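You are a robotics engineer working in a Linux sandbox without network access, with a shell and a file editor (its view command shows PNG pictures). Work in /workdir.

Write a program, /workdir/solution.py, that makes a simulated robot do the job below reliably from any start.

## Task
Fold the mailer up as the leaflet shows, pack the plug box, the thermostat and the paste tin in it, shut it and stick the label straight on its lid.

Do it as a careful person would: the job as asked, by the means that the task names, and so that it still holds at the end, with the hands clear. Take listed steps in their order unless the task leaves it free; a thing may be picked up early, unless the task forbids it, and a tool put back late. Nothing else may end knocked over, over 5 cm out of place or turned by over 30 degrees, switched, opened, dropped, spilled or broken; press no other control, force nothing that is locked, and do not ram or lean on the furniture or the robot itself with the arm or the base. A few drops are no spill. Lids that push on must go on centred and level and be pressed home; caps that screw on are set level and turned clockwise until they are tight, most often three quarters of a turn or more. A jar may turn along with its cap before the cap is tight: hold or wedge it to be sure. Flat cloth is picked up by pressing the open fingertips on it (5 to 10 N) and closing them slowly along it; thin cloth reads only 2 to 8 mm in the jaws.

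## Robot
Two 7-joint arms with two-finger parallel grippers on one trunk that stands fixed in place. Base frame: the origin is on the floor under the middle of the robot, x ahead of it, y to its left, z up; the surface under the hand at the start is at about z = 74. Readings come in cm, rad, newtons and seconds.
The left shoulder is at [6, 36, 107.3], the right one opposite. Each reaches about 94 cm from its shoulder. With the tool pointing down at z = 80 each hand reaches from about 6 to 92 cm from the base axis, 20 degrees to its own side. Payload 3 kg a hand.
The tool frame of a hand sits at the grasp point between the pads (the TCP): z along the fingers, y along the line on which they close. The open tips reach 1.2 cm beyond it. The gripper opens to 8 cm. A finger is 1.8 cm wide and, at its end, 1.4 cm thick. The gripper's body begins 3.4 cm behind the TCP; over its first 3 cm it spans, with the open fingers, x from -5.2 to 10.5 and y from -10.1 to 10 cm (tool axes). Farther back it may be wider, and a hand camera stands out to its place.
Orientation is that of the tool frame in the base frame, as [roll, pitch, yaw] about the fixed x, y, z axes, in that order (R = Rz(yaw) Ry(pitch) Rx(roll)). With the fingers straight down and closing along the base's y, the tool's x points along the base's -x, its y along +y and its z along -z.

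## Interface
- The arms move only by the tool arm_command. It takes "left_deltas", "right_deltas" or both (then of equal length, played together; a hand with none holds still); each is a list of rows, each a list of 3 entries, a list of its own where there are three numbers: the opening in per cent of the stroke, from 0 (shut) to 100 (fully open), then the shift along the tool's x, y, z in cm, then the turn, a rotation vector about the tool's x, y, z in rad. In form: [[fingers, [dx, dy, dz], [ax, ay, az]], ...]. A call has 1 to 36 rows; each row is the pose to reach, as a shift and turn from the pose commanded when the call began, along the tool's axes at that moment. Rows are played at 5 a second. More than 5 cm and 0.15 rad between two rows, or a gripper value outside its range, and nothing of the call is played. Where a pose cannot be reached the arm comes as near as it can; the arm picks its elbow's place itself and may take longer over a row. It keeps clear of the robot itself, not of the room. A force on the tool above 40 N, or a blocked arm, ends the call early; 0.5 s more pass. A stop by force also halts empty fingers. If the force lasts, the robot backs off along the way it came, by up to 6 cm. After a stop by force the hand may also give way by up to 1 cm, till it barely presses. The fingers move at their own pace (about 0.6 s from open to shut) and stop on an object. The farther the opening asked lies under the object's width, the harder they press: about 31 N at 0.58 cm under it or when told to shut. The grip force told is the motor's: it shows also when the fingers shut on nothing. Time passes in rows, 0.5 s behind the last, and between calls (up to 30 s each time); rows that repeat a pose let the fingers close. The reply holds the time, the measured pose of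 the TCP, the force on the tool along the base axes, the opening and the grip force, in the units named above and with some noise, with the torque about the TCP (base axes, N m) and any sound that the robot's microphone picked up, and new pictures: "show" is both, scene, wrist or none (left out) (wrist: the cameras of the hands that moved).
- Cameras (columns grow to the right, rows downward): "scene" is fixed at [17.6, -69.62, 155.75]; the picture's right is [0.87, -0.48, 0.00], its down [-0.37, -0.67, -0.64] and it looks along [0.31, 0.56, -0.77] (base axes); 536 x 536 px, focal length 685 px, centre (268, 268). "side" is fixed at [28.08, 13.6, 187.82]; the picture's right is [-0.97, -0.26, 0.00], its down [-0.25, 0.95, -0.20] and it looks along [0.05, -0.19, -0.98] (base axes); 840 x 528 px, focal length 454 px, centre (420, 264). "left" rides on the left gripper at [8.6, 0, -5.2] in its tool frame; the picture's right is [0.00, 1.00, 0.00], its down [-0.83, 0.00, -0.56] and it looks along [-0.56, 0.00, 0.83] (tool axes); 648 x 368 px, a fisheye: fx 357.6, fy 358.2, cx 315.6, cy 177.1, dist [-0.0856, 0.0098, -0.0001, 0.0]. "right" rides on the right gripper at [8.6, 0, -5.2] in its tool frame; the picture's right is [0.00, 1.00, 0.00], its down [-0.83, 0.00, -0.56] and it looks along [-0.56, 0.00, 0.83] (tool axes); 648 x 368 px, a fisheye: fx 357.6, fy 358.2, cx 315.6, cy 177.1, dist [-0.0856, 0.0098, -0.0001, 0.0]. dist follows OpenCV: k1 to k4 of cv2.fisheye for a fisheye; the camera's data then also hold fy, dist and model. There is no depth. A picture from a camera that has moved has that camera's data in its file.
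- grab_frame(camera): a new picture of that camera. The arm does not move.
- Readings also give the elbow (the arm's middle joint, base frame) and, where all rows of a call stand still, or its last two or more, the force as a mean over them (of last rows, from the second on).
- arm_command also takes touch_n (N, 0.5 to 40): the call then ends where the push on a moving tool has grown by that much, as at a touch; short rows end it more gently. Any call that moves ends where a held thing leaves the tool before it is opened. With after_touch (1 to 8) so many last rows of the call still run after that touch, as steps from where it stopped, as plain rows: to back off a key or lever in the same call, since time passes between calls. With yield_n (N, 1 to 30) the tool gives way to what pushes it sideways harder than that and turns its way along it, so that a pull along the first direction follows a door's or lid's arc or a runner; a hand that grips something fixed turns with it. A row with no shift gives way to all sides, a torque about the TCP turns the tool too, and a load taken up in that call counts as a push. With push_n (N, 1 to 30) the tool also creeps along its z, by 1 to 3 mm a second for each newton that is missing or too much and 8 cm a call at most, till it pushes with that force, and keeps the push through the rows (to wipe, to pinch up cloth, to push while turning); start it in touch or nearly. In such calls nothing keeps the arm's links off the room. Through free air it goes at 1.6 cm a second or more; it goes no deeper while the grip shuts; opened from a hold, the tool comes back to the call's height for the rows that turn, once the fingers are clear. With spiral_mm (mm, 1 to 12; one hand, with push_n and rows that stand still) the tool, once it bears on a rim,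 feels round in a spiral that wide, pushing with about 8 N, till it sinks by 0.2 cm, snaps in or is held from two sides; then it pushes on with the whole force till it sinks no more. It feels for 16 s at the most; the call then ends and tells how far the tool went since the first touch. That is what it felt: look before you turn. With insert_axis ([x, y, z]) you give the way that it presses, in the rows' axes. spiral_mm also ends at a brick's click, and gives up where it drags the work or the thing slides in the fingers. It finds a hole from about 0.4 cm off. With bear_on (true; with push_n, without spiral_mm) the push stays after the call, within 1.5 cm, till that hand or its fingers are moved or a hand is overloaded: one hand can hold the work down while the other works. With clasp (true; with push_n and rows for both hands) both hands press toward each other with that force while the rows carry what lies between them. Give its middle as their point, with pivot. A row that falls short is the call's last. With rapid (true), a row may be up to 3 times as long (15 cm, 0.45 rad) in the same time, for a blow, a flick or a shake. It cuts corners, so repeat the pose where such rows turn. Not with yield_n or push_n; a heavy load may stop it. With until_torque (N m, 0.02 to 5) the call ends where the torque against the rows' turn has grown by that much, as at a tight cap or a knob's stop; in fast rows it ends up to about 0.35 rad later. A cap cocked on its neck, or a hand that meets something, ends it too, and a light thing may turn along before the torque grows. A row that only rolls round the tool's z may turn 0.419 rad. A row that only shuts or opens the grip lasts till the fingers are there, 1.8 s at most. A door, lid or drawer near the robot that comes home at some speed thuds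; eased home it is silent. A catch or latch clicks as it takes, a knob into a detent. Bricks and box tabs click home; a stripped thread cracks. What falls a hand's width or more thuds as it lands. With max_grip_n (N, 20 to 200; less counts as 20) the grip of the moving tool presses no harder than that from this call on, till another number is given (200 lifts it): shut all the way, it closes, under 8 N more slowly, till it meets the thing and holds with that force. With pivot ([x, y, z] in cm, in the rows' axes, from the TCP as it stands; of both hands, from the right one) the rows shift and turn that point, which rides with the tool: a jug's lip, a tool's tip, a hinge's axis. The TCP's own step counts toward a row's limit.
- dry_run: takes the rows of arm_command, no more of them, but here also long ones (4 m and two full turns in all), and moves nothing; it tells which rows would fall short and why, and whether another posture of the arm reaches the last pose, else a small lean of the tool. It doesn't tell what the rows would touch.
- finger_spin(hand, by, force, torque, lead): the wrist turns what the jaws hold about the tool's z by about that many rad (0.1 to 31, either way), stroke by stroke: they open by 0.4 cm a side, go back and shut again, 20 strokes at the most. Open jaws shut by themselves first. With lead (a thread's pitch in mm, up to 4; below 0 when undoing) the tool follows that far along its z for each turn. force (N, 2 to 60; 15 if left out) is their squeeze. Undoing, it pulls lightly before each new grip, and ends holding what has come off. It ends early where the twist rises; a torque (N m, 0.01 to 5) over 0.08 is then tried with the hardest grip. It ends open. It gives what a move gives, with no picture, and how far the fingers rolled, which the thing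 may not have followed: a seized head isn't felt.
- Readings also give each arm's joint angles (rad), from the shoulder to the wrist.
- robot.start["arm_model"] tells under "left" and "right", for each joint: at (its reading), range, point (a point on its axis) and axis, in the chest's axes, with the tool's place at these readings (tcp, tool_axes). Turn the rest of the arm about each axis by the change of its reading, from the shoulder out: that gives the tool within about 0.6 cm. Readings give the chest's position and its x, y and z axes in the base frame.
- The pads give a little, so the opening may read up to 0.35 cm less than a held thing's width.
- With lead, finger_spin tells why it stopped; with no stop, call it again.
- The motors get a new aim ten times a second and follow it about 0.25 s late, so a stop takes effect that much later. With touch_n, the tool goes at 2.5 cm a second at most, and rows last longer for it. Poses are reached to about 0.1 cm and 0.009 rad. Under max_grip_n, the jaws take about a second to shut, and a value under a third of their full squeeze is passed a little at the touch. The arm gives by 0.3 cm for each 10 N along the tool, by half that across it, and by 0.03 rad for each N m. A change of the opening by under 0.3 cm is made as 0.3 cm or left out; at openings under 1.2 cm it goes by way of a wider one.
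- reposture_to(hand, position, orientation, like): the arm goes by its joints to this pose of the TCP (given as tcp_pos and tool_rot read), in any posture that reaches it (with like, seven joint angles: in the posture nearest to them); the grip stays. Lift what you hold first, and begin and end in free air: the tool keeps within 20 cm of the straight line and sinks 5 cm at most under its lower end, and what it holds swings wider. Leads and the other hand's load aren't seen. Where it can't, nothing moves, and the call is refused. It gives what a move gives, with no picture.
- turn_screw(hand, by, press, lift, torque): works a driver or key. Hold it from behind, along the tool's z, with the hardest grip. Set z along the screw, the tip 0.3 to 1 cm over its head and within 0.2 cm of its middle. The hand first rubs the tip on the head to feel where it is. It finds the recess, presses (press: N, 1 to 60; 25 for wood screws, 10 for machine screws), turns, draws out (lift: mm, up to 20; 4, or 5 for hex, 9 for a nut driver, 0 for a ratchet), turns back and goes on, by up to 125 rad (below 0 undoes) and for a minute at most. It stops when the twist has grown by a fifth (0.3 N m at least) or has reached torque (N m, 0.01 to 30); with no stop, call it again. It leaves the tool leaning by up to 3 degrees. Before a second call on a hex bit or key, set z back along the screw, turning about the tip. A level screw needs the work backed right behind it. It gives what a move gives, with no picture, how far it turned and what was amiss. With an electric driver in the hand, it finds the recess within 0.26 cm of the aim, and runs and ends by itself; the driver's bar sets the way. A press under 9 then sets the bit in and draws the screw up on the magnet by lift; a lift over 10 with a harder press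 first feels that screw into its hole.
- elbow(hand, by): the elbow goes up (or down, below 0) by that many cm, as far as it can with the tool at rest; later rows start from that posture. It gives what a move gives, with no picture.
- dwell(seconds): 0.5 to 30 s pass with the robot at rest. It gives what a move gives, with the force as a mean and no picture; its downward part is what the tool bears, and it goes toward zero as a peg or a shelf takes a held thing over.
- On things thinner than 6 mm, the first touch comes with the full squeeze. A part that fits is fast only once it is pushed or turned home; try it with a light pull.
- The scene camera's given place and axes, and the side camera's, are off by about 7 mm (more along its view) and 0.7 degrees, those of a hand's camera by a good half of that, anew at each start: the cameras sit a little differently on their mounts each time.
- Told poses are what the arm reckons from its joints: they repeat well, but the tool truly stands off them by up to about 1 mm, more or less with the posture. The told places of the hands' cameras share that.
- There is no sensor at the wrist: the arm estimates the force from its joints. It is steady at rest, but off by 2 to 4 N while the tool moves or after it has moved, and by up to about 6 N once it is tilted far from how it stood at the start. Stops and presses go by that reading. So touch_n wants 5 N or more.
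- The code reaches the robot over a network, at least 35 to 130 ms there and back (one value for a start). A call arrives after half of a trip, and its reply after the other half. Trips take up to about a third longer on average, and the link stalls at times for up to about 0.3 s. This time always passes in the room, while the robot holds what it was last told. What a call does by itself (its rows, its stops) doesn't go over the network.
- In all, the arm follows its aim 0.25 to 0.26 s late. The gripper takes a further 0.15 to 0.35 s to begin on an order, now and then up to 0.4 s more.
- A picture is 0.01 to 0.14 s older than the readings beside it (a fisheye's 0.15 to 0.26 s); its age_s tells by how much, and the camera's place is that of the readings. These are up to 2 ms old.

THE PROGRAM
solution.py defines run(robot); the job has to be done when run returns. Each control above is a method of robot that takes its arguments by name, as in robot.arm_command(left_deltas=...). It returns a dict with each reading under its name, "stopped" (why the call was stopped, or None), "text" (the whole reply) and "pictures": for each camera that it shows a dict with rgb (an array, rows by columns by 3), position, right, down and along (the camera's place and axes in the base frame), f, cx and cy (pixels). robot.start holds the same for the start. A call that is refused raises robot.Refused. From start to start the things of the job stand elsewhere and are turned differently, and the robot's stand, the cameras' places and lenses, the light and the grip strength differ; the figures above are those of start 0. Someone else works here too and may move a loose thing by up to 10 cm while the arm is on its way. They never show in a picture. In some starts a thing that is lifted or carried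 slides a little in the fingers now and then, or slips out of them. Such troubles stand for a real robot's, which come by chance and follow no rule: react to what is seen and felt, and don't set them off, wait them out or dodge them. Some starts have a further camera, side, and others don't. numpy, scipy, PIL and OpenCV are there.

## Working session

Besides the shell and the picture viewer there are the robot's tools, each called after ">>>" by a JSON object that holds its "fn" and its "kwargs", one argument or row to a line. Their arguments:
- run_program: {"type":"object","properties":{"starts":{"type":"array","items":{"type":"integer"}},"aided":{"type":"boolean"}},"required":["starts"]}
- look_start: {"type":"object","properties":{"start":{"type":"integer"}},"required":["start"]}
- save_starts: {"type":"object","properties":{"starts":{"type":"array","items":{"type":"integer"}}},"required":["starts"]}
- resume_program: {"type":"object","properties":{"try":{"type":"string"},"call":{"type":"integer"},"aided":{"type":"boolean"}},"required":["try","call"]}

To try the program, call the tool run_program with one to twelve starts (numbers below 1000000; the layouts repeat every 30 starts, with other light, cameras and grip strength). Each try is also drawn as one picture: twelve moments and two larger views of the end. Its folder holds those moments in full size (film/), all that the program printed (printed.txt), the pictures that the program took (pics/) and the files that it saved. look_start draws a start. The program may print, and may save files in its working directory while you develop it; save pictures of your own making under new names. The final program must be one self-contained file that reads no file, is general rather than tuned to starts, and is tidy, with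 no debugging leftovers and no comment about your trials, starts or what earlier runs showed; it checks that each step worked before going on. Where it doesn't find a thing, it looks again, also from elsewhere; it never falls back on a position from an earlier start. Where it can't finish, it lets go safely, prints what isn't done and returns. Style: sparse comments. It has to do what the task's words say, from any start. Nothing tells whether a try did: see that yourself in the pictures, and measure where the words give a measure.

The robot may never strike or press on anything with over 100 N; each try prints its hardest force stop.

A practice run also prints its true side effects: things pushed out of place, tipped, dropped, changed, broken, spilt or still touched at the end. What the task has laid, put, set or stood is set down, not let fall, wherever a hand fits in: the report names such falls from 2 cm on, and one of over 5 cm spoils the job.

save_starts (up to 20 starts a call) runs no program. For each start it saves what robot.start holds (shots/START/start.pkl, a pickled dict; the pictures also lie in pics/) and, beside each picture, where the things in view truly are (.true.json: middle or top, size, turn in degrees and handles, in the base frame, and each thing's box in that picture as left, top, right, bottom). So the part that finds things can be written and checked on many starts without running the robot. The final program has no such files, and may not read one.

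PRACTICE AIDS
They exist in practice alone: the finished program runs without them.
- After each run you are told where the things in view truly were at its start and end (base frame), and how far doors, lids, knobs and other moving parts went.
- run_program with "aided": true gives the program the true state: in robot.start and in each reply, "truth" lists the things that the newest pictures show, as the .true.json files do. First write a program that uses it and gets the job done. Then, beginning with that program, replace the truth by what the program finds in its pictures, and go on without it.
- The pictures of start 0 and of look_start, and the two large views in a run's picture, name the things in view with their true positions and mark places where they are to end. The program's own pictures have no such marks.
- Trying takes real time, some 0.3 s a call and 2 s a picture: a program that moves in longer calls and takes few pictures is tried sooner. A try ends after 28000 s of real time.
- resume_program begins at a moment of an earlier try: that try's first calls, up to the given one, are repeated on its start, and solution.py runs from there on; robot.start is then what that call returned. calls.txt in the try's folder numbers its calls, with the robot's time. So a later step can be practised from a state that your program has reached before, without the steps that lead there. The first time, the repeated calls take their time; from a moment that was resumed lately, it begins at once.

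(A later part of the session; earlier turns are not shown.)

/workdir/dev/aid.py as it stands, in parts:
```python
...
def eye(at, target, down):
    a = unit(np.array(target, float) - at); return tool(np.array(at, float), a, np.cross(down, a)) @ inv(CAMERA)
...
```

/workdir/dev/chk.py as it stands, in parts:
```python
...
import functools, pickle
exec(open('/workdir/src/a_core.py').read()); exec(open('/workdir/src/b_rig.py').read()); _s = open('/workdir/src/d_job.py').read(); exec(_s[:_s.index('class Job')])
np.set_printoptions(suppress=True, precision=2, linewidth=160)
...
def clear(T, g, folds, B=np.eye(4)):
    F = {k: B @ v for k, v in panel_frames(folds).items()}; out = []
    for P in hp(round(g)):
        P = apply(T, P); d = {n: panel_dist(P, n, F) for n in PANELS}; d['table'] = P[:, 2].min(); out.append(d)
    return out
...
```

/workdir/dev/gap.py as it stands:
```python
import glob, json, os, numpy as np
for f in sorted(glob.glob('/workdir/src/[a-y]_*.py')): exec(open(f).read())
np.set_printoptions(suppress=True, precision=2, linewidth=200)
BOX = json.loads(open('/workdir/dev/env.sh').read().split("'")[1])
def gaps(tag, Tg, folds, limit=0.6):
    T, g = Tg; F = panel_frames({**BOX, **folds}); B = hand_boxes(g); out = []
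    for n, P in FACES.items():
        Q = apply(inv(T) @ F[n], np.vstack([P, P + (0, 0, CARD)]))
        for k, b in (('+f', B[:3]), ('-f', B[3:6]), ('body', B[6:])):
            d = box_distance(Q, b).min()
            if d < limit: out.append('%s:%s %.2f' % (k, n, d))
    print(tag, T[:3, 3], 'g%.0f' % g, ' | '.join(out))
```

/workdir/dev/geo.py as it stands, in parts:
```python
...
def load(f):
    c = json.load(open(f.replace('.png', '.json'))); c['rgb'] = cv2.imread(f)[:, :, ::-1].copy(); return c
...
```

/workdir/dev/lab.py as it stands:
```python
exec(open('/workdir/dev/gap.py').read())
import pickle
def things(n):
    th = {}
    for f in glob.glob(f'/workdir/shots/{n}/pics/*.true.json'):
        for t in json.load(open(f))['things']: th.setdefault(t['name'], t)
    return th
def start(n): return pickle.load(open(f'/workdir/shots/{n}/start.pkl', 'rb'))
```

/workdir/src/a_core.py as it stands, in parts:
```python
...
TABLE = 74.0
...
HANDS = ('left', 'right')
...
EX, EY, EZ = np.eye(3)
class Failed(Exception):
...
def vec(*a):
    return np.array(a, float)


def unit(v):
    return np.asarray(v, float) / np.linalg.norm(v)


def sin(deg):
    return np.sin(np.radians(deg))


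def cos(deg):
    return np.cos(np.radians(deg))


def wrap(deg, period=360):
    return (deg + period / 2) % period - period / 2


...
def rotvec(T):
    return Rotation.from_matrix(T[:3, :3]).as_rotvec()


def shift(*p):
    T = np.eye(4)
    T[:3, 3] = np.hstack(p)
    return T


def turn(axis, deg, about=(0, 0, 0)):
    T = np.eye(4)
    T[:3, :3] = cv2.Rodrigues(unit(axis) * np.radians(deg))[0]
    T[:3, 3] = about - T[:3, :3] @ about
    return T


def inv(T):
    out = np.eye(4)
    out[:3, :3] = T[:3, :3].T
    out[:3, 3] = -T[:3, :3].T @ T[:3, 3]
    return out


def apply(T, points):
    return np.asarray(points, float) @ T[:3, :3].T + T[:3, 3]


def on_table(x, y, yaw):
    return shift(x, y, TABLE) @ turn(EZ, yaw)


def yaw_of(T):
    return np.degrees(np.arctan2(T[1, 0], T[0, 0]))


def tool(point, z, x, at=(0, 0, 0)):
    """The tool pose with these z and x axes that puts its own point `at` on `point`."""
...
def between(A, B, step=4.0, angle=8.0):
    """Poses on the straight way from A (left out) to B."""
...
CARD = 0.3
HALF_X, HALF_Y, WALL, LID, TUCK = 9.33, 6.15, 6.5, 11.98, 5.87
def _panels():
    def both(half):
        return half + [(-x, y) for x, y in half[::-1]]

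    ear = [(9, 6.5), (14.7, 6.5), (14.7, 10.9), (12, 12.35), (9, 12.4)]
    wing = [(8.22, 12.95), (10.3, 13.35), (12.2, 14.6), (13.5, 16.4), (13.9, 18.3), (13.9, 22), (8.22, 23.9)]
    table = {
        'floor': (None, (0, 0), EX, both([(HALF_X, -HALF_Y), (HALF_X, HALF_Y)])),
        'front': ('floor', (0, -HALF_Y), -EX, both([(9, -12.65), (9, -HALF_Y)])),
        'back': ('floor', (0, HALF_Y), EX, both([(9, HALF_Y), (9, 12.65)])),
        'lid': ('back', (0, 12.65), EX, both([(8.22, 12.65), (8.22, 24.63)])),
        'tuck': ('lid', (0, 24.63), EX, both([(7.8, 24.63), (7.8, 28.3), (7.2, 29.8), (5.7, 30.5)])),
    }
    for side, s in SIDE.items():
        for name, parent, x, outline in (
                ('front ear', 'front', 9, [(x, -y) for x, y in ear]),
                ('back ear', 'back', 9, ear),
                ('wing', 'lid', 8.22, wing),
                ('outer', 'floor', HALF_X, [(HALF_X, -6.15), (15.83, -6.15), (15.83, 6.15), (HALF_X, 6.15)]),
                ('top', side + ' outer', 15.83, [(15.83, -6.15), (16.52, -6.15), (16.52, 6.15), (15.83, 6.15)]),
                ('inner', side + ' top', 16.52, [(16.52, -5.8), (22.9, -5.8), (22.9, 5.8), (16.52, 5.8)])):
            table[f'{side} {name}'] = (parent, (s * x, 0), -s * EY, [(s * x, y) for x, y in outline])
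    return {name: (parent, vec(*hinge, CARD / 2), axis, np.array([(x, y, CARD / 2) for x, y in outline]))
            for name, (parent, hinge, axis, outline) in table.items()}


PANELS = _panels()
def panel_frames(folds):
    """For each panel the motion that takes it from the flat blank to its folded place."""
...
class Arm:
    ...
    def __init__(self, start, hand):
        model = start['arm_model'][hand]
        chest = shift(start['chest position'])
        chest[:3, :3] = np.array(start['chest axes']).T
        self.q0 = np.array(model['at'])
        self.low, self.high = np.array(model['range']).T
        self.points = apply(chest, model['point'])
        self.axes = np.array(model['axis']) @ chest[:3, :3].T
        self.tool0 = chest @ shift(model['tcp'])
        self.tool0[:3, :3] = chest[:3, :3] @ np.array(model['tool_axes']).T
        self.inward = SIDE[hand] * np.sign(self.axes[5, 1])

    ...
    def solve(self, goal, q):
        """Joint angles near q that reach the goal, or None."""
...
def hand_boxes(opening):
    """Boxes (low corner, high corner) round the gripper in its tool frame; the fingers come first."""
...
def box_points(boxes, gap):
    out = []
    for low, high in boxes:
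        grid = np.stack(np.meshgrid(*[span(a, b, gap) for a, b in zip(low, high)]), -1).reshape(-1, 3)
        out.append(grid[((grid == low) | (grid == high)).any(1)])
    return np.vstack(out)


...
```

View /workdir/pics/ov.png

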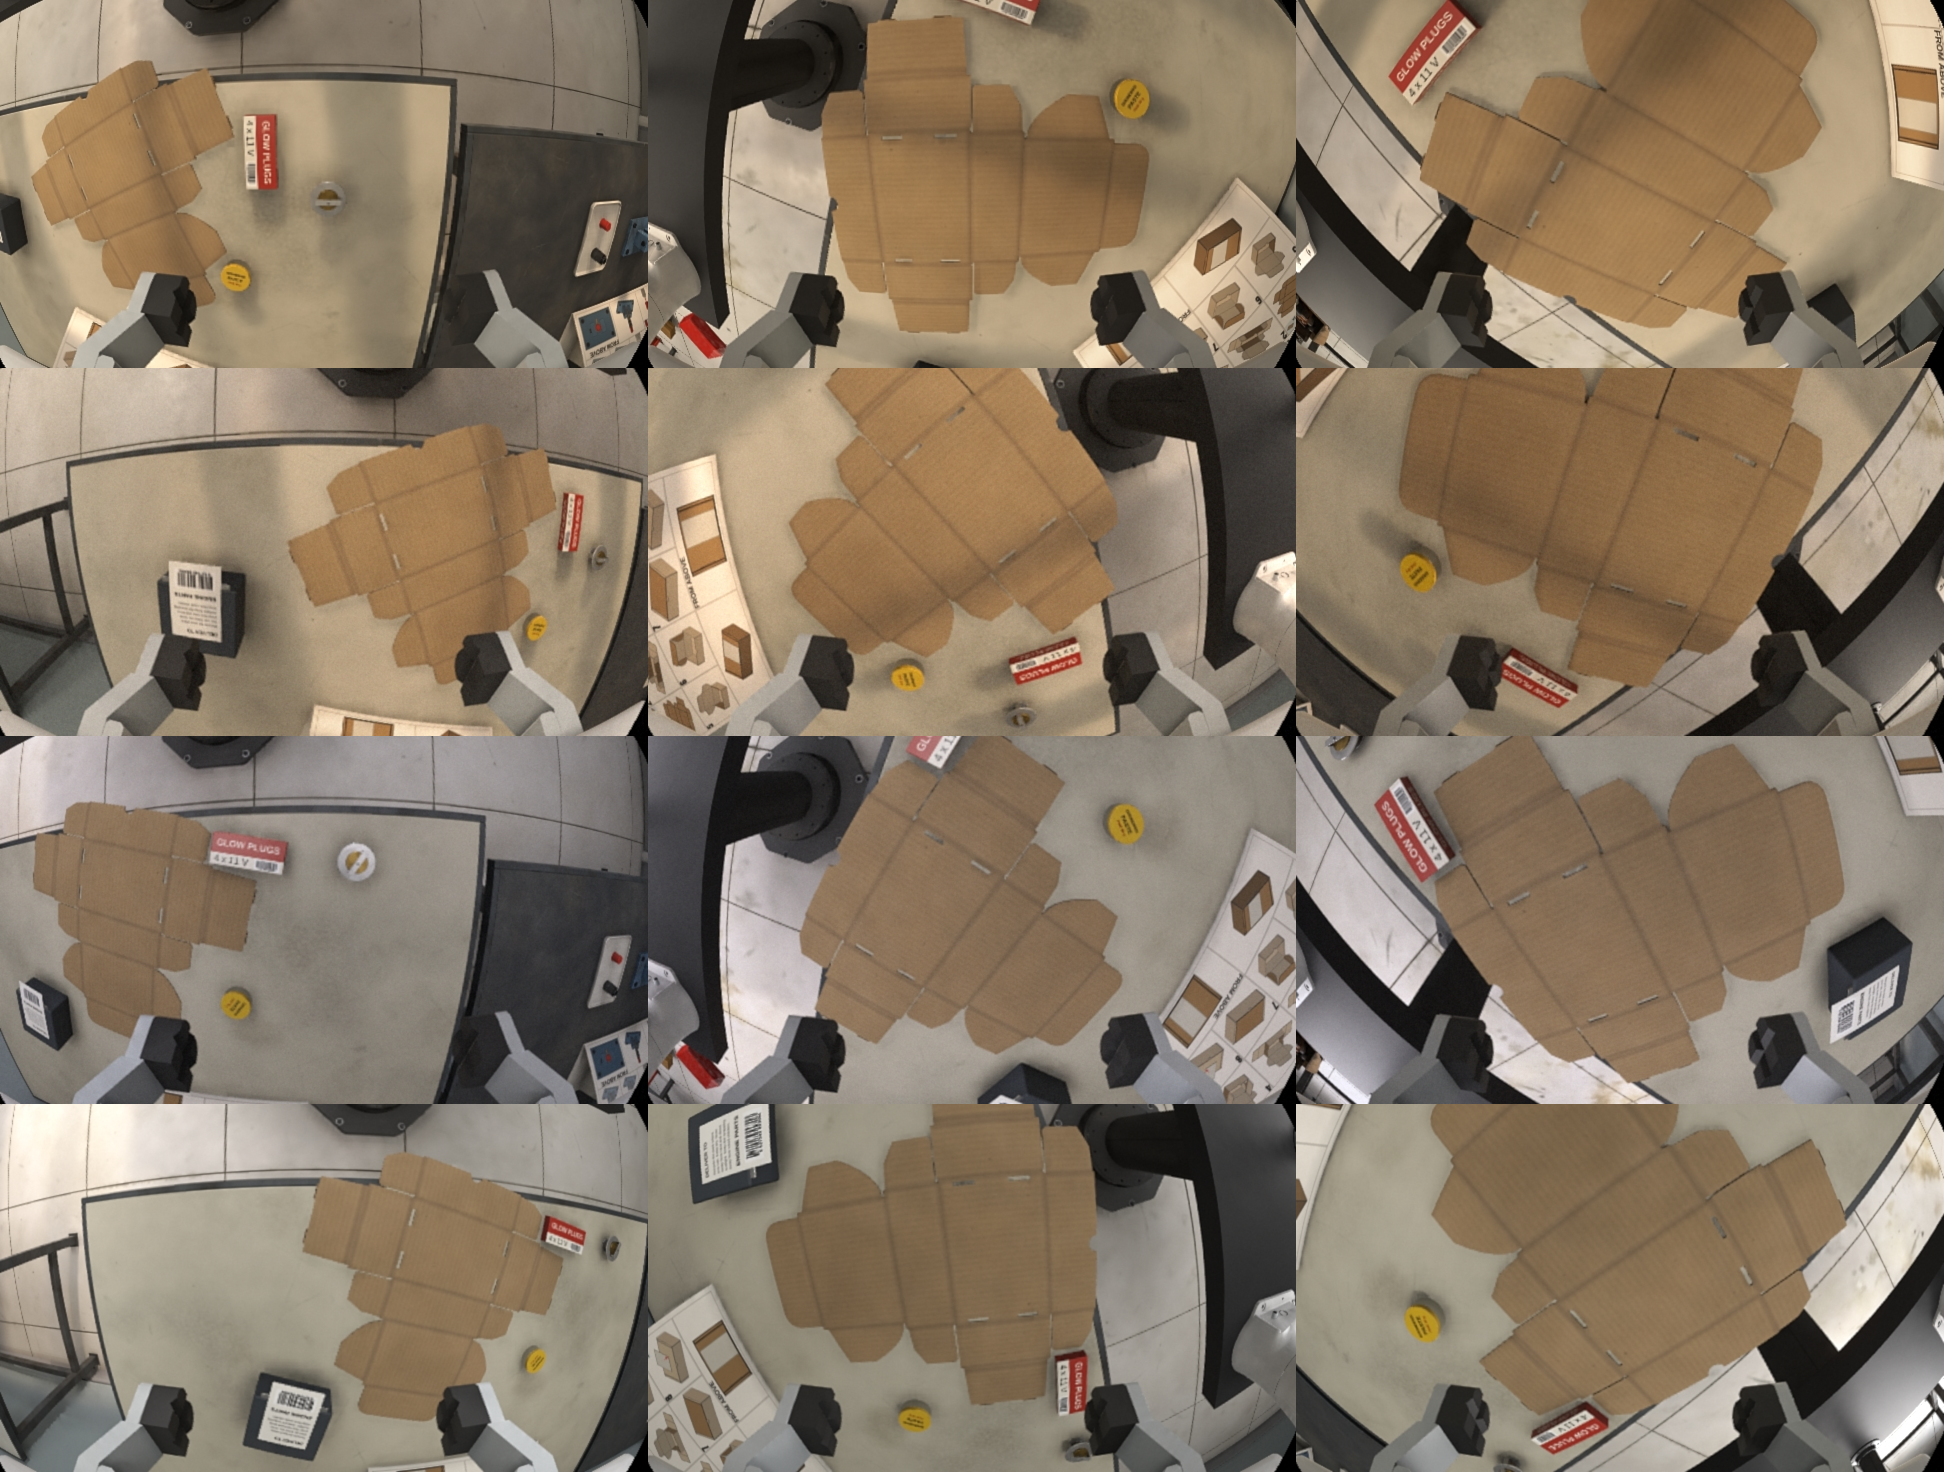

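```bash
cd /workdir; cat > src/c_eye.py <<'E'


# ---------------------------------------------------------------- seeing

CAMERA = tool(vec(8.6, 0, -5.2), vec(-0.56, 0, 0.83), EY)
BALL = np.array([unit(p) for p in box_points([((-1, -1, -1), (1, 1, 1))], 1)])


def viewpoint(target, azimuth, tilt, distance):
    """The tool pose from which its camera looks down on the target, tilted that far toward the azimuth."""
    d = vec(cos(azimuth), sin(azimuth), 0)
    along = -d * sin(tilt) - EZ * cos(tilt)
    return tool(target - distance * along, along, np.cross(-d, along)) @ inv(CAMERA)


def nudge(x):
    T = shift(x[:3])
    T[:3, :3] = cv2.Rodrigues(np.radians(x[3:]))[0]
    return T


def ramp(values, low, high):
    return np.clip((values - low) / (high - low), 0, 1)


def slab(outline, low, high):
    return np.vstack([np.c_[outline[:, :2], np.full(len(outline), z)] for z in (low, high)])


SLABS = {name: slab(panel[3], 0, CARD) for name, panel in PANELS.items()}


def mailer_solids(box, folds):
    return [apply(box @ F, SLABS[name]) for name, F in panel_frames(folds).items()]


class Camera:
    """What is learnt of a hand's camera: how it sits on its mount, and the colour it gives the table."""

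    def __init__(self):
        self.mount, self.table = np.eye(4), None


class View:
    """A picture from a hand's camera. `blocks` are convex solids that may hide what lies behind them."""

    def __init__(self, picture, camera, blocks):
        self.lens, self.camera, self.blocks = picture, camera, blocks
        self.told = shift(picture['position'])
        self.told[:3, :3] = np.column_stack([picture[axis] for axis in ('right', 'down', 'along')])
        self.log = np.log(cv2.GaussianBlur(np.float32(picture['rgb']), (0, 0), 0.8) + 8)
        self.clear = np.float32(picture['rgb'].max(2) > 1)
        for block in blocks:
            near = self.local(block)
            if near[:, 2].max() > 1:
                corners = near[cv2.convexHull(self.flat(near), returnPoints=False)[:, 0]]
                corners[:, 2] = np.maximum(corners[:, 2], 1)
                rim = np.linspace(corners, np.roll(corners, -1, 0), 8, axis=1).reshape(-1, 3)
                cv2.fillPoly(self.clear, [np.int32(self.pixels(rim))], 0)
        self.clear = cv2.erode(self.clear, np.ones((9, 9), np.uint8), borderValue=0)

    def local(self, points):
        return apply(inv(self.told @ self.camera.mount), points)

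    @staticmethod
    def flat(local):
        return np.float32(local[:, :2] / np.maximum(local[:, 2:], 1))

    def pixels(self, local):
        c, r = self.lens, np.hypot(local[..., 0], local[..., 1]) + 1e-9
        t = np.minimum(np.arctan2(r, local[..., 2]), 1.5)
        scale = t * np.polyval([*c['dist'][::-1], 1], t * t) / r
        return np.stack([c['cx'] + c['f'] * scale * local[..., 0], c['cy'] + c['fy'] * scale * local[..., 1]], -1) - 0.5

    def project(self, points):
        return self.pixels(self.local(points))

    @staticmethod
    def sample(image, pixels):
        return cv2.remap(image, np.float32(pixels), None, cv2.INTER_LINEAR)

    def plan(self, image, grid):
        """The image at these points of the room, and which of them it shows."""
        pixels = self.project(grid)
        return self.sample(image, pixels), self.sample(self.clear, pixels) > 0.99

    def tint(self):
        """Log colours against those of the table."""
        return self.log - self.camera.table

    def card(self):
        red, green, blue = cv2.split(self.tint())
        return ramp(red - blue, 0.05, 0.4) * ramp(red - green, 0, 0.06)

    def outline(self, solids, gap=0.5):
        """Points on the silhouette of convex solids, each as two of their corners and a share of the way between."""
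        flat = self.flat(self.local(np.vstack(solids)))
        first = np.cumsum([0] + [len(s) for s in solids])
        hulls = [a + cv2.convexHull(flat[a:b], returnPoints=False)[:, 0] for a, b in zip(first, first[1:])]
        i, j = np.hstack(hulls), np.hstack([np.roll(h, -1) for h in hulls])
        count = np.int32(np.linalg.norm(flat[j] - flat[i], axis=1) * 30 / gap + 0.5)
        share = np.hstack([(np.arange(n) + 0.5) / n for n in count if n])
        i, j = np.repeat(i, count), np.repeat(j, count)
        along = flat[j] - flat[i]
        outward = along[:, ::-1] * (1, -1) / np.linalg.norm(along, axis=1)[:, None]
        free = np.ones(len(i), bool)
        for reach in (0.003, 0.015):
            probe = flat[i] + share[:, None] * along + reach * outward
            for h in hulls:
                side, offset = np.roll(flat[h], -1, 0) - flat[h], probe[:, None] - flat[h]
                free &= (side[:, 0] * offset[..., 1] - side[:, 1] * offset[..., 0]).min(1) < 0
        return i[free], j[free], share[free, None]

    def edges(self, image, solids, reach):
        """Where the image steps down near the solids' silhouette: the points, their normals and the steps' places."""
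        i, j, share = self.outline(solids)
        corners = np.vstack(solids)
        points = corners[i] + share * (corners[j] - corners[i])
        pixels = self.project(points)
        along = self.project(points + 0.01 * (corners[j] - corners[i])) - pixels
        along /= np.linalg.norm(along, axis=1)[:, None] + 1e-12
        normal = along[:, ::-1] * (1, -1)
        offsets = np.arange(-reach - 4, reach + 5)
        lines = pixels[:, None] + offsets[:, None] * normal[:, None]
        profile = np.mean([self.sample(image, lines + k * along[:, None]) for k in (-2, 0, 2)], 0)
        seen = self.sample(self.clear, lines).min(1) > 0.99
        windows = np.lib.stride_tricks.sliding_window_view(profile, 9, axis=1)
        steps = windows @ vec(1, 1, 1, 1, 0, -1, -1, -1, -1) / 4
        best = (steps - 0.2 * np.abs(offsets[4:-4]) / reach).argmax(1)
        window = windows[np.arange(len(best)), best]
        high, low = window[:, :2].mean(1), window[:, -2:].mean(1)
        fine = ramp(window, low[:, None], np.maximum(high, low + 0.1)[:, None]).sum(1) - 4.5
        found = seen & (high - low > 0.4)
        place = (pixels * normal).sum(1) + offsets[4 + best] + fine
        return (i[found], j[found], share[found], normal[found], place[found]), seen.sum()


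def fit(views, images, model, start, spread, reaches=(14, 8, 4, 3)):
    """Fits the numbers of a model, which gives convex solids, to its edges in the views.

    Returns them, their standard errors and the share of the silhouette that was found in its place."""
    x = start = np.array(start, float)
    for reach in reaches:
        solids = model(x)
        marks, seen = zip(*(view.edges(image, solids, reach) for view, image in zip(views, images)))

        def misses(x):
            corners = np.vstack(model(x))
            return np.hstack([(view.project(corners[i] + share * (corners[j] - corners[i])) * normal).sum(1) - place
                              for view, (i, j, share, normal, place) in zip(views, marks)])

        for _ in range(3):
            miss = misses(x)
            J = np.column_stack([misses(x + 0.01 * step) - miss for step in np.eye(len(x))]) / 0.01
            for _ in range(4):
                weight = 0.2 / (1 + (miss / (0.3 * reach)) ** 2)
                H = J.T @ (J * weight[:, None]) + np.diag(np.power(spread, -2.0))
                step = -np.linalg.solve(H, J.T @ (weight * miss) + (x - start) / np.square(spread))
                x, miss = x + step, miss + J @ step
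    return x, np.sqrt(np.diag(np.linalg.inv(H))), (np.abs(misses(x)) < 2).sum() / max(1, sum(seen))


def table_grid(low, high, z, pitch):
    xs, ys = np.meshgrid(np.arange(low[0], high[0], pitch), np.arange(low[1], high[1], pitch), indexing='ij')
    return np.stack([xs, ys, np.full_like(xs, TABLE + z)], -1)


def mosaic(views, images, grid):
    """The mean of what the views show at these points, and how many of them show each."""
    plans = [view.plan(image, grid) for view, image in zip(views, images)]
    count = np.sum([seen for _, seen in plans], 0)
    total = np.sum([(plan.T * seen.T).T for plan, seen in plans], 0)
    return np.float32((total.T / np.maximum(count, 1).T).T), count


def stencil(polygons, yaw, radius, pitch):
    n = int(radius / pitch)
    out = np.zeros((2 * n + 1, 2 * n + 1), np.uint8)
    for polygon in polygons:
        points = apply(turn(EZ, yaw), polygon)[:, 1::-1] / pitch + n
        cv2.fillConvexPoly(out, np.int32(np.round(points * 16)), 1, shift=4)
    return np.float32(out)


def best_match(layers, stencils, yaws, grid):
    """The score and the pose at which the stencils, a function of the yaw, best match these layers of a plan."""
    best = -np.inf, None
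    for yaw in yaws:
        score = sum(cv2.filter2D(layer, -1, pattern, borderType=cv2.BORDER_CONSTANT)
                    for layer, pattern in zip(layers, stencils(yaw)))
        k = np.unravel_index(score.argmax(), score.shape)
        if score[k] > best[0]:
            best = score[k], on_table(*grid[k][:2], yaw)
    return best


def learn_table_colour(views):
    """The table is the commonest colour where the things lie, once the brown card is left out."""
    grid = table_grid((45, -45), (75, 52), 0, 0.5)
    colours = np.vstack([plan[seen] for plan, seen in (view.plan(view.log, grid) for view in views)])
    colours = colours[colours[:, 1] > np.median(colours[:, 1]) - 0.4]
    warmth = colours[:, 0] - colours[:, 2]
    views[0].camera.table = np.median(colours[np.abs(warmth - np.percentile(warmth, 25)) < 0.06], 0)


def spot_blank(views):
    """The flat blank's pose, roughly, wherever it lies."""
    grid = table_grid((15, -45), (95, 55), CARD, 0.5)
    card, count = mosaic(views, [view.card() for view in views], grid)
    middle = vec(0, 8, 0)

    def stencils(yaw):
        inside = stencil([panel[3] - middle for panel in PANELS.values()], yaw, 30, 0.5)
        return [(2 * inside - cv2.dilate(inside, np.ones((11, 11)))) / inside.sum()]

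    score, pose = best_match([np.float32((2 * card - 1) * (count > 0))], stencils, range(0, 360, 4), grid)
    return pose @ shift(-middle), score


def calibrate(views, box):
    """Finds the flat blank's pose together with the way that the cameras sit on their mounts."""
    cameras = list(dict.fromkeys(view.camera for view in views))

    def model(x):
        for camera, numbers in zip(cameras, x[3:].reshape(-1, 6)):
            camera.mount = nudge(numbers)
        return mailer_solids(on_table(*x[:3]), {})

    start = np.r_[box[:2, 3], yaw_of(box), np.zeros(6 * len(cameras))]
    spread = np.r_[3, 3, 10, np.full(6 * len(cameras), 0.4)]
    x, _, share = fit(views, [view.card() for view in views], model, start, spread, (20, 12, 6, 3, 3))
    return on_table(*x[:3]), share
E
cat > dev/vis.py <<'E'
exec(open('/workdir/dev/lab.py').read())
import time
def picture(f):
    c = json.load(open(f.replace('.png', '.json'))); c['rgb'] = cv2.imread(f)[:, :, ::-1].copy(); return c
def own_blocks(pic, opening=100):
    T = shift(pic['position']); T[:3, :3] = np.column_stack([pic[a] for a in ('right', 'down', 'along')]); T = T @ inv(CAMERA)
    return [apply(T, box_points([b], 99)) for b in hand_boxes(opening)[:7]]
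def survey(run):
    cams = {h: Camera() for h in HANDS}; views = []
    for h in HANDS:
        vs = [View(p, cams[h], own_blocks(p)) for p in map(picture, [f for f in sorted(glob.glob(f'{run}/pics/*_{h}.png'))[1:4]])]
        learn_table_colour(vs); views += vs
    return cams, views
def draw(view, solids, image=None, reach=3):
    im = view.lens['rgb'][:, :, ::-1].copy() if image is None else cv2.cvtColor(np.uint8(255 * image), 8)
    im = (im * (0.5 + 0.5 * view.clear[..., None])).astype(np.uint8)
    i, j, s = view.outline(solids); c = np.vstack(solids)
    for p in view.project(c[i] + s * (c[j] - c[i])): cv2.circle(im, tuple(np.int32(p * 16)), 10, (0, 0, 255), -1, cv2.LINE_AA, 4)
    return im
E
python - <<'E'
exec(open('/workdir/dev/vis.py').read())
rows=[]
for n in (0,2,3,5,6,13,18,22):
    t0=time.time(); cams,views=survey(f'runs/090_start{n}'); B,sc=spot_blank(views); t1=time.time(); B2,sh=calibrate(views,B); t=things(n)['mailer']
    print(n,t['centre'][:2],t['yaw'],B[:2,3],round(yaw_of(B)),'%.2f'%sc,'|',B2[:2,3]-t['centre'][:2],'%.2f'%wrap(yaw_of(B2)-t['yaw']),'%.2f'%sh,[np.r_[c.mount[:3,3],np.degrees(rotvec(c.mount))] for c in cams.values()],'%.1f %.1f'%(t1-t0,time.time()-t1))
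    if n in (6,22,0): rows.append(np.hstack([draw(v,mailer_solids(B2,{}),v.card()) for v in (views[0],views[2],views[4])]))
cv2.imwrite('pics/ov.png',np.vstack(rows))
E
```

```text
0 [50.2, -6.7] 32.0 [49.74 -6.78] 32 0.71 | [-0.15 -0.02] -0.25 0.83 [array([ 0.04, -0.06, -0.26, -0.41,  0.  , -0.1 ]), array([ 0.38,  0.05,  0.13, -0.  , -0.36, -0.06])] 0.5 0.4
2 [62.6, 11.7] 85.0 [62.46 11.16] 84 0.75 | [ 0.17 -0.08] 0.32 0.87 [array([ 0.3 , -0.49,  0.67,  0.14,  0.09,  0.13]), array([ 0.15, -0.17,  0.  , -0.36, -0.19,  0.66])] 0.5 0.5
3 [52.7, 0.6] 9.0 [52.61  0.58] 8 0.76 | [0.11 0.15] -0.30 0.87 [array([ 0.43, -0.25, -1.26, -0.22, -0.24, -0.16]), array([ 0.01,  0.29,  0.26, -0.04, -0.23,  0.29])] 0.4 0.4
5 [62.8, 1.8] -36.0 [62.8   1.53] -36 0.79 | [ 0.04 -0.05] 0.30 0.89 [array([-0.07, -0.  , -0.01, -0.62,  0.31, -0.22]), array([ 0.17, -0.21, -0.5 , -0.2 ,  0.2 , -0.03])] 0.4 0.4
6 [52.1, -1.3] -69.0 [52.08 -1.5 ] -68 0.81 | [ 0.07 -0.15] -0.16 0.88 [array([ 0.14,  0.07, -0.21, -0.03, -0.35,  0.26]), array([-0.63,  0.2 , -0.  , -0.37,  0.02,  0.11])] 0.5 0.4
13 [59.2, 5.0] -65.0 [59.31  4.49] -64 0.77 | [0.13 0.05] 0.12 0.90 [array([ 0.69, -0.09, -0.06,  0.03,  0.19,  0.25]), array([-0.  , -0.06, -0.56, -0.19, -0.15, -0.47])] 0.4 0.4
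18 [56.1, 9.4] 133.0 [55.95  9.85] 132 0.83 | [-0.06 -0.02] -0.40 0.87 [array([ 0.25,  0.3 ,  0.31, -0.35, -0.02, -0.11]), array([-0.05, -0.28,  0.53, -0.08, -0.39, -0.3 ])] 0.4 0.4
22 [50.7, 1.9] -104.0 [50.74  1.94] -104 0.77 | [0.1  0.19] -0.04 0.87 [array([ 0.05, -0.09,  0.11, -0.41, -0.1 ,  0.13]), array([-0.09, -0.21, -0.15,  0.02,  0.22,  0.06])] 0.4 0.5
```

View /workdir/pics/ov.png

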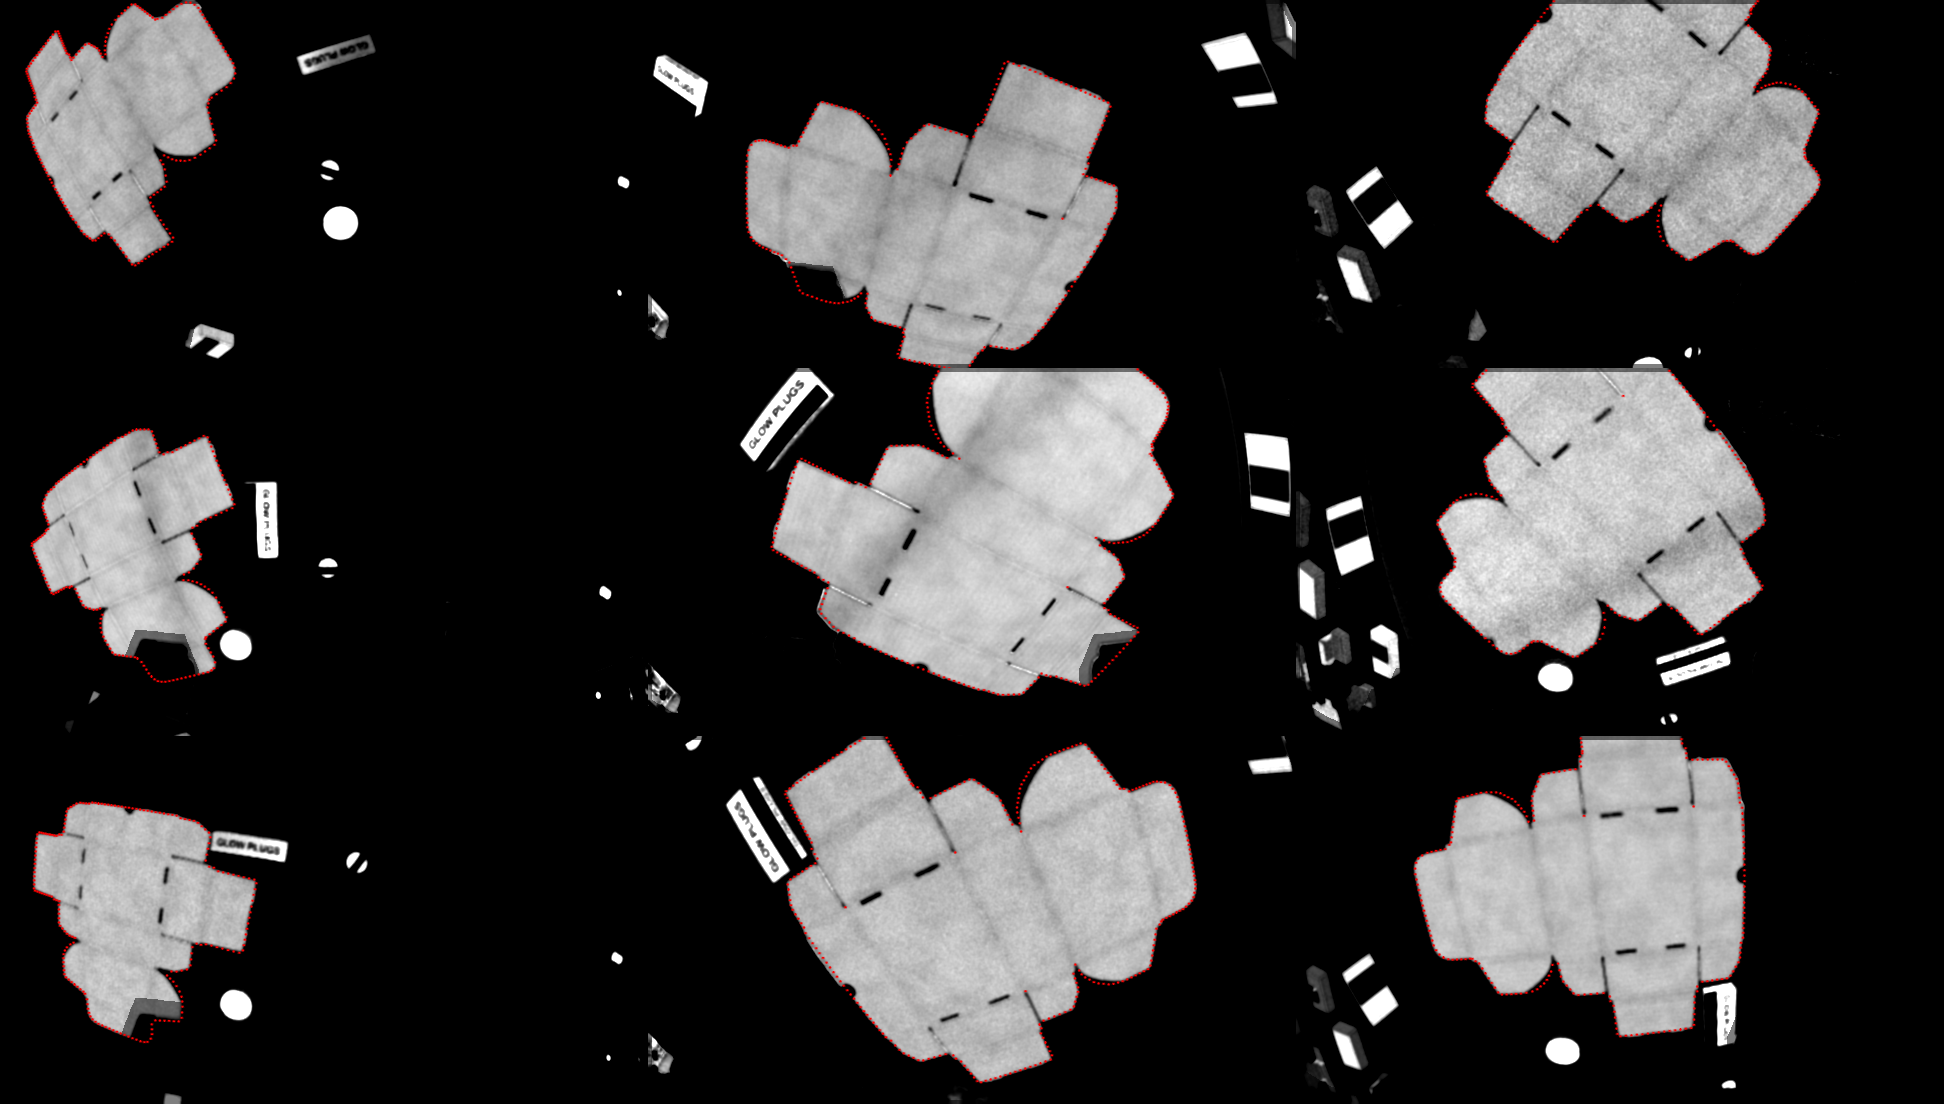

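```bash
cd /workdir; cat > dev/outl.py <<'E'
exec(open('/workdir/dev/vis.py').read())
acc=0;cnt=0; s=40
xs,ys=np.meshgrid(np.arange(0,25,1/s),np.arange(32,-14,-1/s))
for n in (0,2,3,5,6,13,18,22):
    cams,views=survey(f'runs/090_start{n}'); B,sc=spot_blank(views); B,sh=calibrate(views,B); t=things(n)['mailer']
    print(n,B[:2,3]-t['centre'][:2],apply(inv(B),t['centre'])[:2],'%.2f'%sh)
    for v in views[1:3]+views[4:]:
        for m in (1,-1):
            G=apply(B,np.stack([m*xs,ys,0*xs+.15],-1)); c=v.card(); c=c/np.median(c[c>.4]); p,seen=v.plan(np.float32(np.clip(c,0,1.1)),G)
            d=G-v.told[:3,3]; w=seen*(-d[...,2]/np.linalg.norm(d,axis=2))**4
            acc=acc+p*w; cnt=cnt+w
M=acc/np.maximum(cnt,1e-6); im=cv2.cvtColor(np.uint8(np.clip(M,0,1)*200),8)
cs,_=cv2.findContours(np.uint8(M>.5),cv2.RETR_EXTERNAL,cv2.CHAIN_APPROX_NONE); c=max(cs,key=len)
print([(round(float(x)/s,2),round(32-float(y)/s,2)) for x,y in cv2.approxPolyDP(c,1.8,True)[:,0]])
for n,p in PANELS.items(): cv2.polylines(im,[np.int32(np.c_[p[3][:,0]*s,(32-p[3][:,1])*s])],True,(0,0,255),1)
cv2.imwrite('pics/ov.png',cv2.rotate(im,cv2.ROTATE_90_CLOCKWISE))
E
python dev/outl.py
```

```text
0 [-0.15 -0.02] [ 0.14 -0.07] 0.83
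2 [ 0.17 -0.08] [0.07 0.18] 0.87
3 [0.11 0.15] [-0.13 -0.13] 0.87
5 [ 0.04 -0.05] [-0.06  0.02] 0.89
6 [ 0.07 -0.15] [-0.16 -0.01] 0.88
13 [0.13 0.05] [-0.01 -0.14] 0.90
18 [-0.06 -0.02] [-0.02 -0.06] 0.87
22 [0.1  0.19] [ 0.21 -0.05] 0.87
[(0.0, 30.65), (0.0, -11.65), (0.2, -11.65), (0.6, -11.8), (0.9, -12.08), (1.15, -12.55), (1.45, -12.7), (8.78, -12.7), (9.4, -12.48), (12.28, -12.27), (14.47, -11.1), (14.72, -10.85), (14.78, -7.25), (14.72, -7.0), (14.45, -6.6), (14.45, -6.48), (14.55, -6.38), (15.78, -6.27), (16.12, -5.95), (16.32, -5.88), (22.7, -5.58), (22.88, -5.45), (22.95, -4.6), (23.18, -4.12), (23.2, -3.38), (23.18, -2.4), (22.93, -1.85), (22.9, 1.7), (22.98, 2.05), (23.15, 2.38), (23.18, 4.02), (22.93, 4.6), (22.88, 5.35), (22.75, 5.5), (22.23, 5.57), (16.32, 5.8), (16.12, 5.88), (15.78, 6.23), (14.5, 6.3), (14.35, 6.48), (14.7, 6.9), (14.78, 7.12), (14.75, 10.7), (14.68, 10.88), (12.78, 11.98), (12.2, 12.23), (9.43, 12.4), (8.45, 12.88), (8.45, 13.0), (8.57, 13.1), (9.1, 13.2), (10.0, 13.57), (11.22, 14.5), (12.05, 15.4), (12.78, 16.38), (13.47, 17.48), (13.82, 18.25), (13.8, 21.9), (13.53, 22.18), (8.72, 23.88), (8.38, 24.12), (8.25, 24.57), (7.83, 24.9), (7.72, 25.2), (7.75, 28.32), (7.65, 29.0), (7.47, 29.45), (7.2, 29.88), (6.65, 30.32), (6.12, 30.55), (5.35, 30.65)]
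```

View /workdir/pics/ov.png

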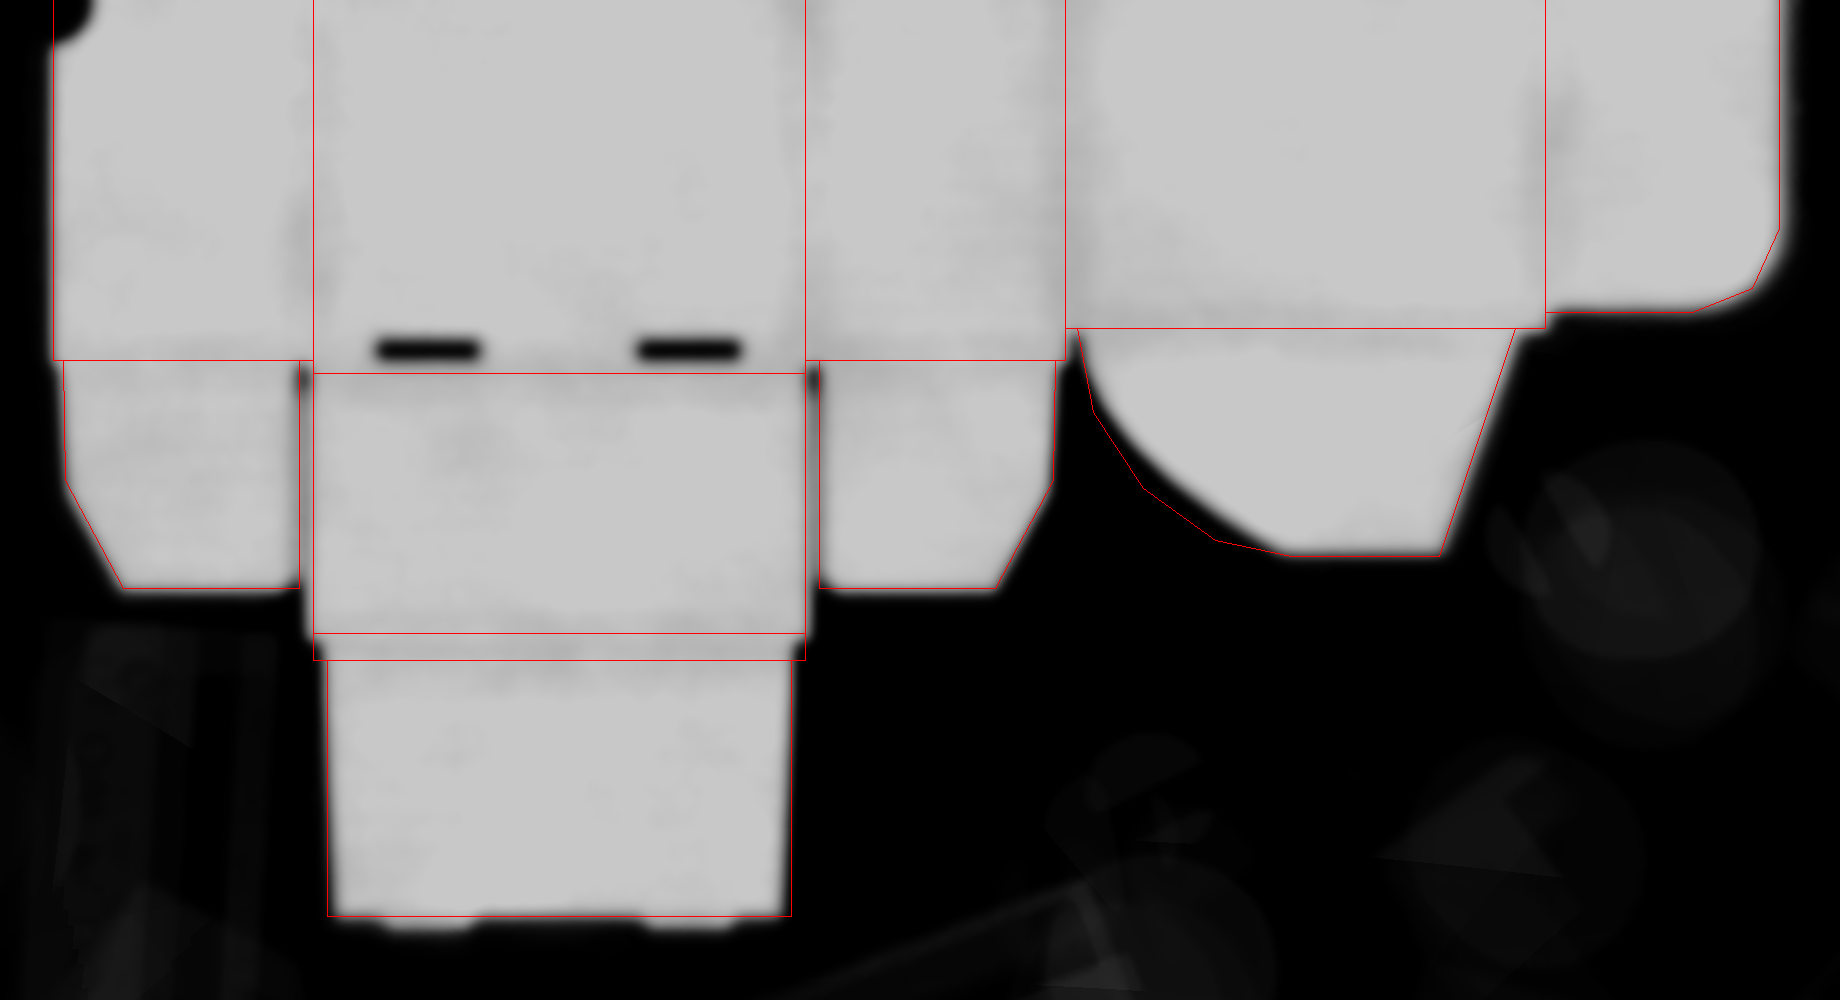

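```bash
cd /workdir; python - <<'E'
s=open('src/a_core.py').read()
s=s.replace("""    ear = [(9, 6.5), (14.7, 6.5), (14.7, 10.9), (12, 12.35), (9, 12.4)]
    wing = [(8.22, 12.95), (10.3, 13.35), (12.2, 14.6), (13.5, 16.4), (13.9, 18.3), (13.9, 22), (8.22, 23.9)]
""","""    ear = [(9, 6.5), (14.7, 6.7), (14.7, 10.9), (12.2, 12.25), (9, 12.4)]
    wing = [(8.22, 13), (9.7, 13.4), (11.2, 14.5), (12.6, 16.1), (13.8, 18.15), (13.8, 22.05), (8.22, 24.02)]
""")
s=s.replace("both([(7.8, 24.63), (7.8, 28.3), (7.2, 29.8), (5.7, 30.5)])","both([(7.72, 24.63), (7.7, 28.7), (7.15, 29.95), (5.8, 30.6)])")
s=s.replace("[(HALF_X, -6.15), (15.83, -6.15), (15.83, 6.15), (HALF_X, 6.15)]","[(HALF_X, -6.2), (15.83, -6.2), (15.83, 6.2), (HALF_X, 6.2)]")
s=s.replace("[(15.83, -6.15), (16.52, -6.15), (16.52, 6.15), (15.83, 6.15)]","[(15.83, -5.9), (16.52, -5.8), (16.52, 5.8), (15.83, 5.9)]")
s=s.replace("[(16.52, -5.8), (22.9, -5.8), (22.9, 5.8), (16.52, 5.8)]","[(16.52, -5.8), (22.95, -5.5), (22.95, 5.5), (16.52, 5.8)]")
open('src/a_core.py','w').write(s)
E
python dev/outl.py | head -8; python - <<'E'
exec(open('/workdir/dev/vis.py').read())
for n in (0,2,3,5,6,13,18,22):
    cams,views=survey(f'runs/090_start{n}'); B,sc=spot_blank(views); B,sh=calibrate(views,B); t=things(n)['mailer']
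    out=[]
    for v in views:
        x,e,s=fit([v],[v.card()],lambda x: mailer_solids(on_table(*x),{}),np.r_[B[:2,3],yaw_of(B)],(3,3,10),(4,3,3)); out.append(x[:2]-t['centre'][:2])
    print(n,np.ravel(out), [np.r_[c.mount[:3,3],np.degrees(rotvec(c.mount))] for c in cams.values()])
E
```

```text
0 [-0.15 -0.04] [ 0.15 -0.05] 0.93
2 [ 0.2  -0.08] [0.07 0.2 ] 0.97
3 [0.1  0.11] [-0.11 -0.1 ] 0.96
5 [ 0.03 -0.06] [-0.06  0.03] 0.97
6 [ 0.03 -0.17] [-0.17  0.03] 0.96
13 [0.09 0.02] [-0.02 -0.09] 0.97
18 [-0.03 -0.01] [-0.02 -0.03] 0.96
22 [0.06 0.19] [ 0.2  -0.02] 0.96
0 [-0.37 -0.29 -0.19 -0.05 -0.12 -0.07 -0.14  0.07 -0.16 -0.07 -0.1   0.03] [array([-0.  , -0.02, -0.29, -0.38,  0.05, -0.1 ]), array([ 0.3 ,  0.04,  0.16, -0.01, -0.29,  0.01])]
2 [ 0.19 -0.24  0.17 -0.09  0.24 -0.14  0.17  0.01  0.17 -0.08  0.22 -0.  ] [array([ 0.31, -0.57,  0.67,  0.06,  0.09,  0.2 ]), array([ 0.1 , -0.22,  0.01, -0.43, -0.14,  0.64])]
3 [ 0.12 -0.01  0.08  0.14  0.1   0.09  0.1   0.21  0.1   0.09  0.1   0.14] [array([ 0.39, -0.23, -1.27, -0.2 , -0.21, -0.11]), array([ 0.02,  0.22,  0.28, -0.1 , -0.22,  0.29])]
5 [ 0.01 -0.17  0.03 -0.04  0.04 -0.09  0.01 -0.    0.01 -0.06  0.02 -0.04] [array([-0.07,  0.08, -0.  , -0.54,  0.33, -0.26]), array([ 0.21, -0.19, -0.5 , -0.2 ,  0.17, -0.1 ])]
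6 [ 0.08 -0.26  0.04 -0.11  0.01 -0.16  0.03 -0.16  0.04 -0.21  0.01 -0.15] [array([ 0.11,  0.1 , -0.21, -0.01, -0.33,  0.27]), array([-0.57,  0.13, -0.03, -0.41, -0.05,  0.16])]
13 [ 0.13 -0.07  0.07  0.07  0.09 -0.    0.09  0.09  0.1   0.01  0.09  0.03] [array([ 0.63, -0.13, -0.03, -0.05,  0.24,  0.32]), array([ 0.07, -0.02, -0.57, -0.12, -0.21, -0.44])]
18 [-0.03 -0.07 -0.03  0.   -0.03 -0.02 -0.05  0.06 -0.03 -0.04 -0.04  0.02] [array([ 0.29,  0.26,  0.33, -0.4 , -0.03, -0.2 ]), array([-0.04, -0.21,  0.52, -0.01, -0.4 , -0.31])]
22 [0.06 0.14 0.06 0.24 0.05 0.17 0.08 0.28 0.1  0.16 0.05 0.19] [array([-0.05, -0.12,  0.1 , -0.43,  0.  ,  0.12]), array([-0.03, -0.21, -0.17,  0.03,  0.16,  0.11])]
```

```bash
cd /workdir; python - <<'E'
exec(open('/workdir/dev/vis.py').read())
ims=[]
for n in (0,2,3,5,6,13,18,22):
    cams,views=survey(f'runs/090_start{n}'); vs=[views[0],views[3]]
    grid=table_grid((20,-70),(100,75),0,0.1)
    M,c=mosaic(vs,[v.tint() for v in vs],grid)
    g=np.where(c>0,M[...,1],np.nan)
    px=np.nanmedian(g[:,150:1200],1); k=np.nanargmin(px[:300]); lo=px[k]
    a=k; 
    while px[a]<lo/2: a-=1
    b=k
    while px[b]<lo/2: b+=1
    py=np.nanmedian(g[b+30:b+250],0); j=1150+np.argmax(py[1150:]<-0.6)
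    print(n,'near rim %.1f..%.1f dark %.2f'%(20+a/10,20+b/10,lo),'left inner %.1f'%(-70+j/10))
    im=np.uint8(np.clip(np.exp(M)*170,0,255))[::-1,::-1,::-1]; ims.append(cv2.resize(im,None,fx=.6,fy=.6,interpolation=cv2.INTER_AREA))
cv2.imwrite('pics/ov.png',np.vstack([np.hstack(ims[i:i+2]) for i in (0,2,4)]))
E
```

```text
0 near rim 29.6..30.7 dark -0.61 left inner 58.9
2 near rim 35.1..36.6 dark -0.46 left inner 69.3
3 near rim 29.6..31.5 dark -0.34 left inner 63.6
5 near rim 44.5..46.0 dark -0.58 left inner 63.7
6 near rim 39.6..40.8 dark -0.57 left inner 54.6
13 near rim 40.3..41.3 dark -0.69 left inner 68.2
18 near rim 34.4..35.9 dark -0.60 left inner 58.9
22 near rim 40.1..41.3 dark -0.59 left inner 59.6
```

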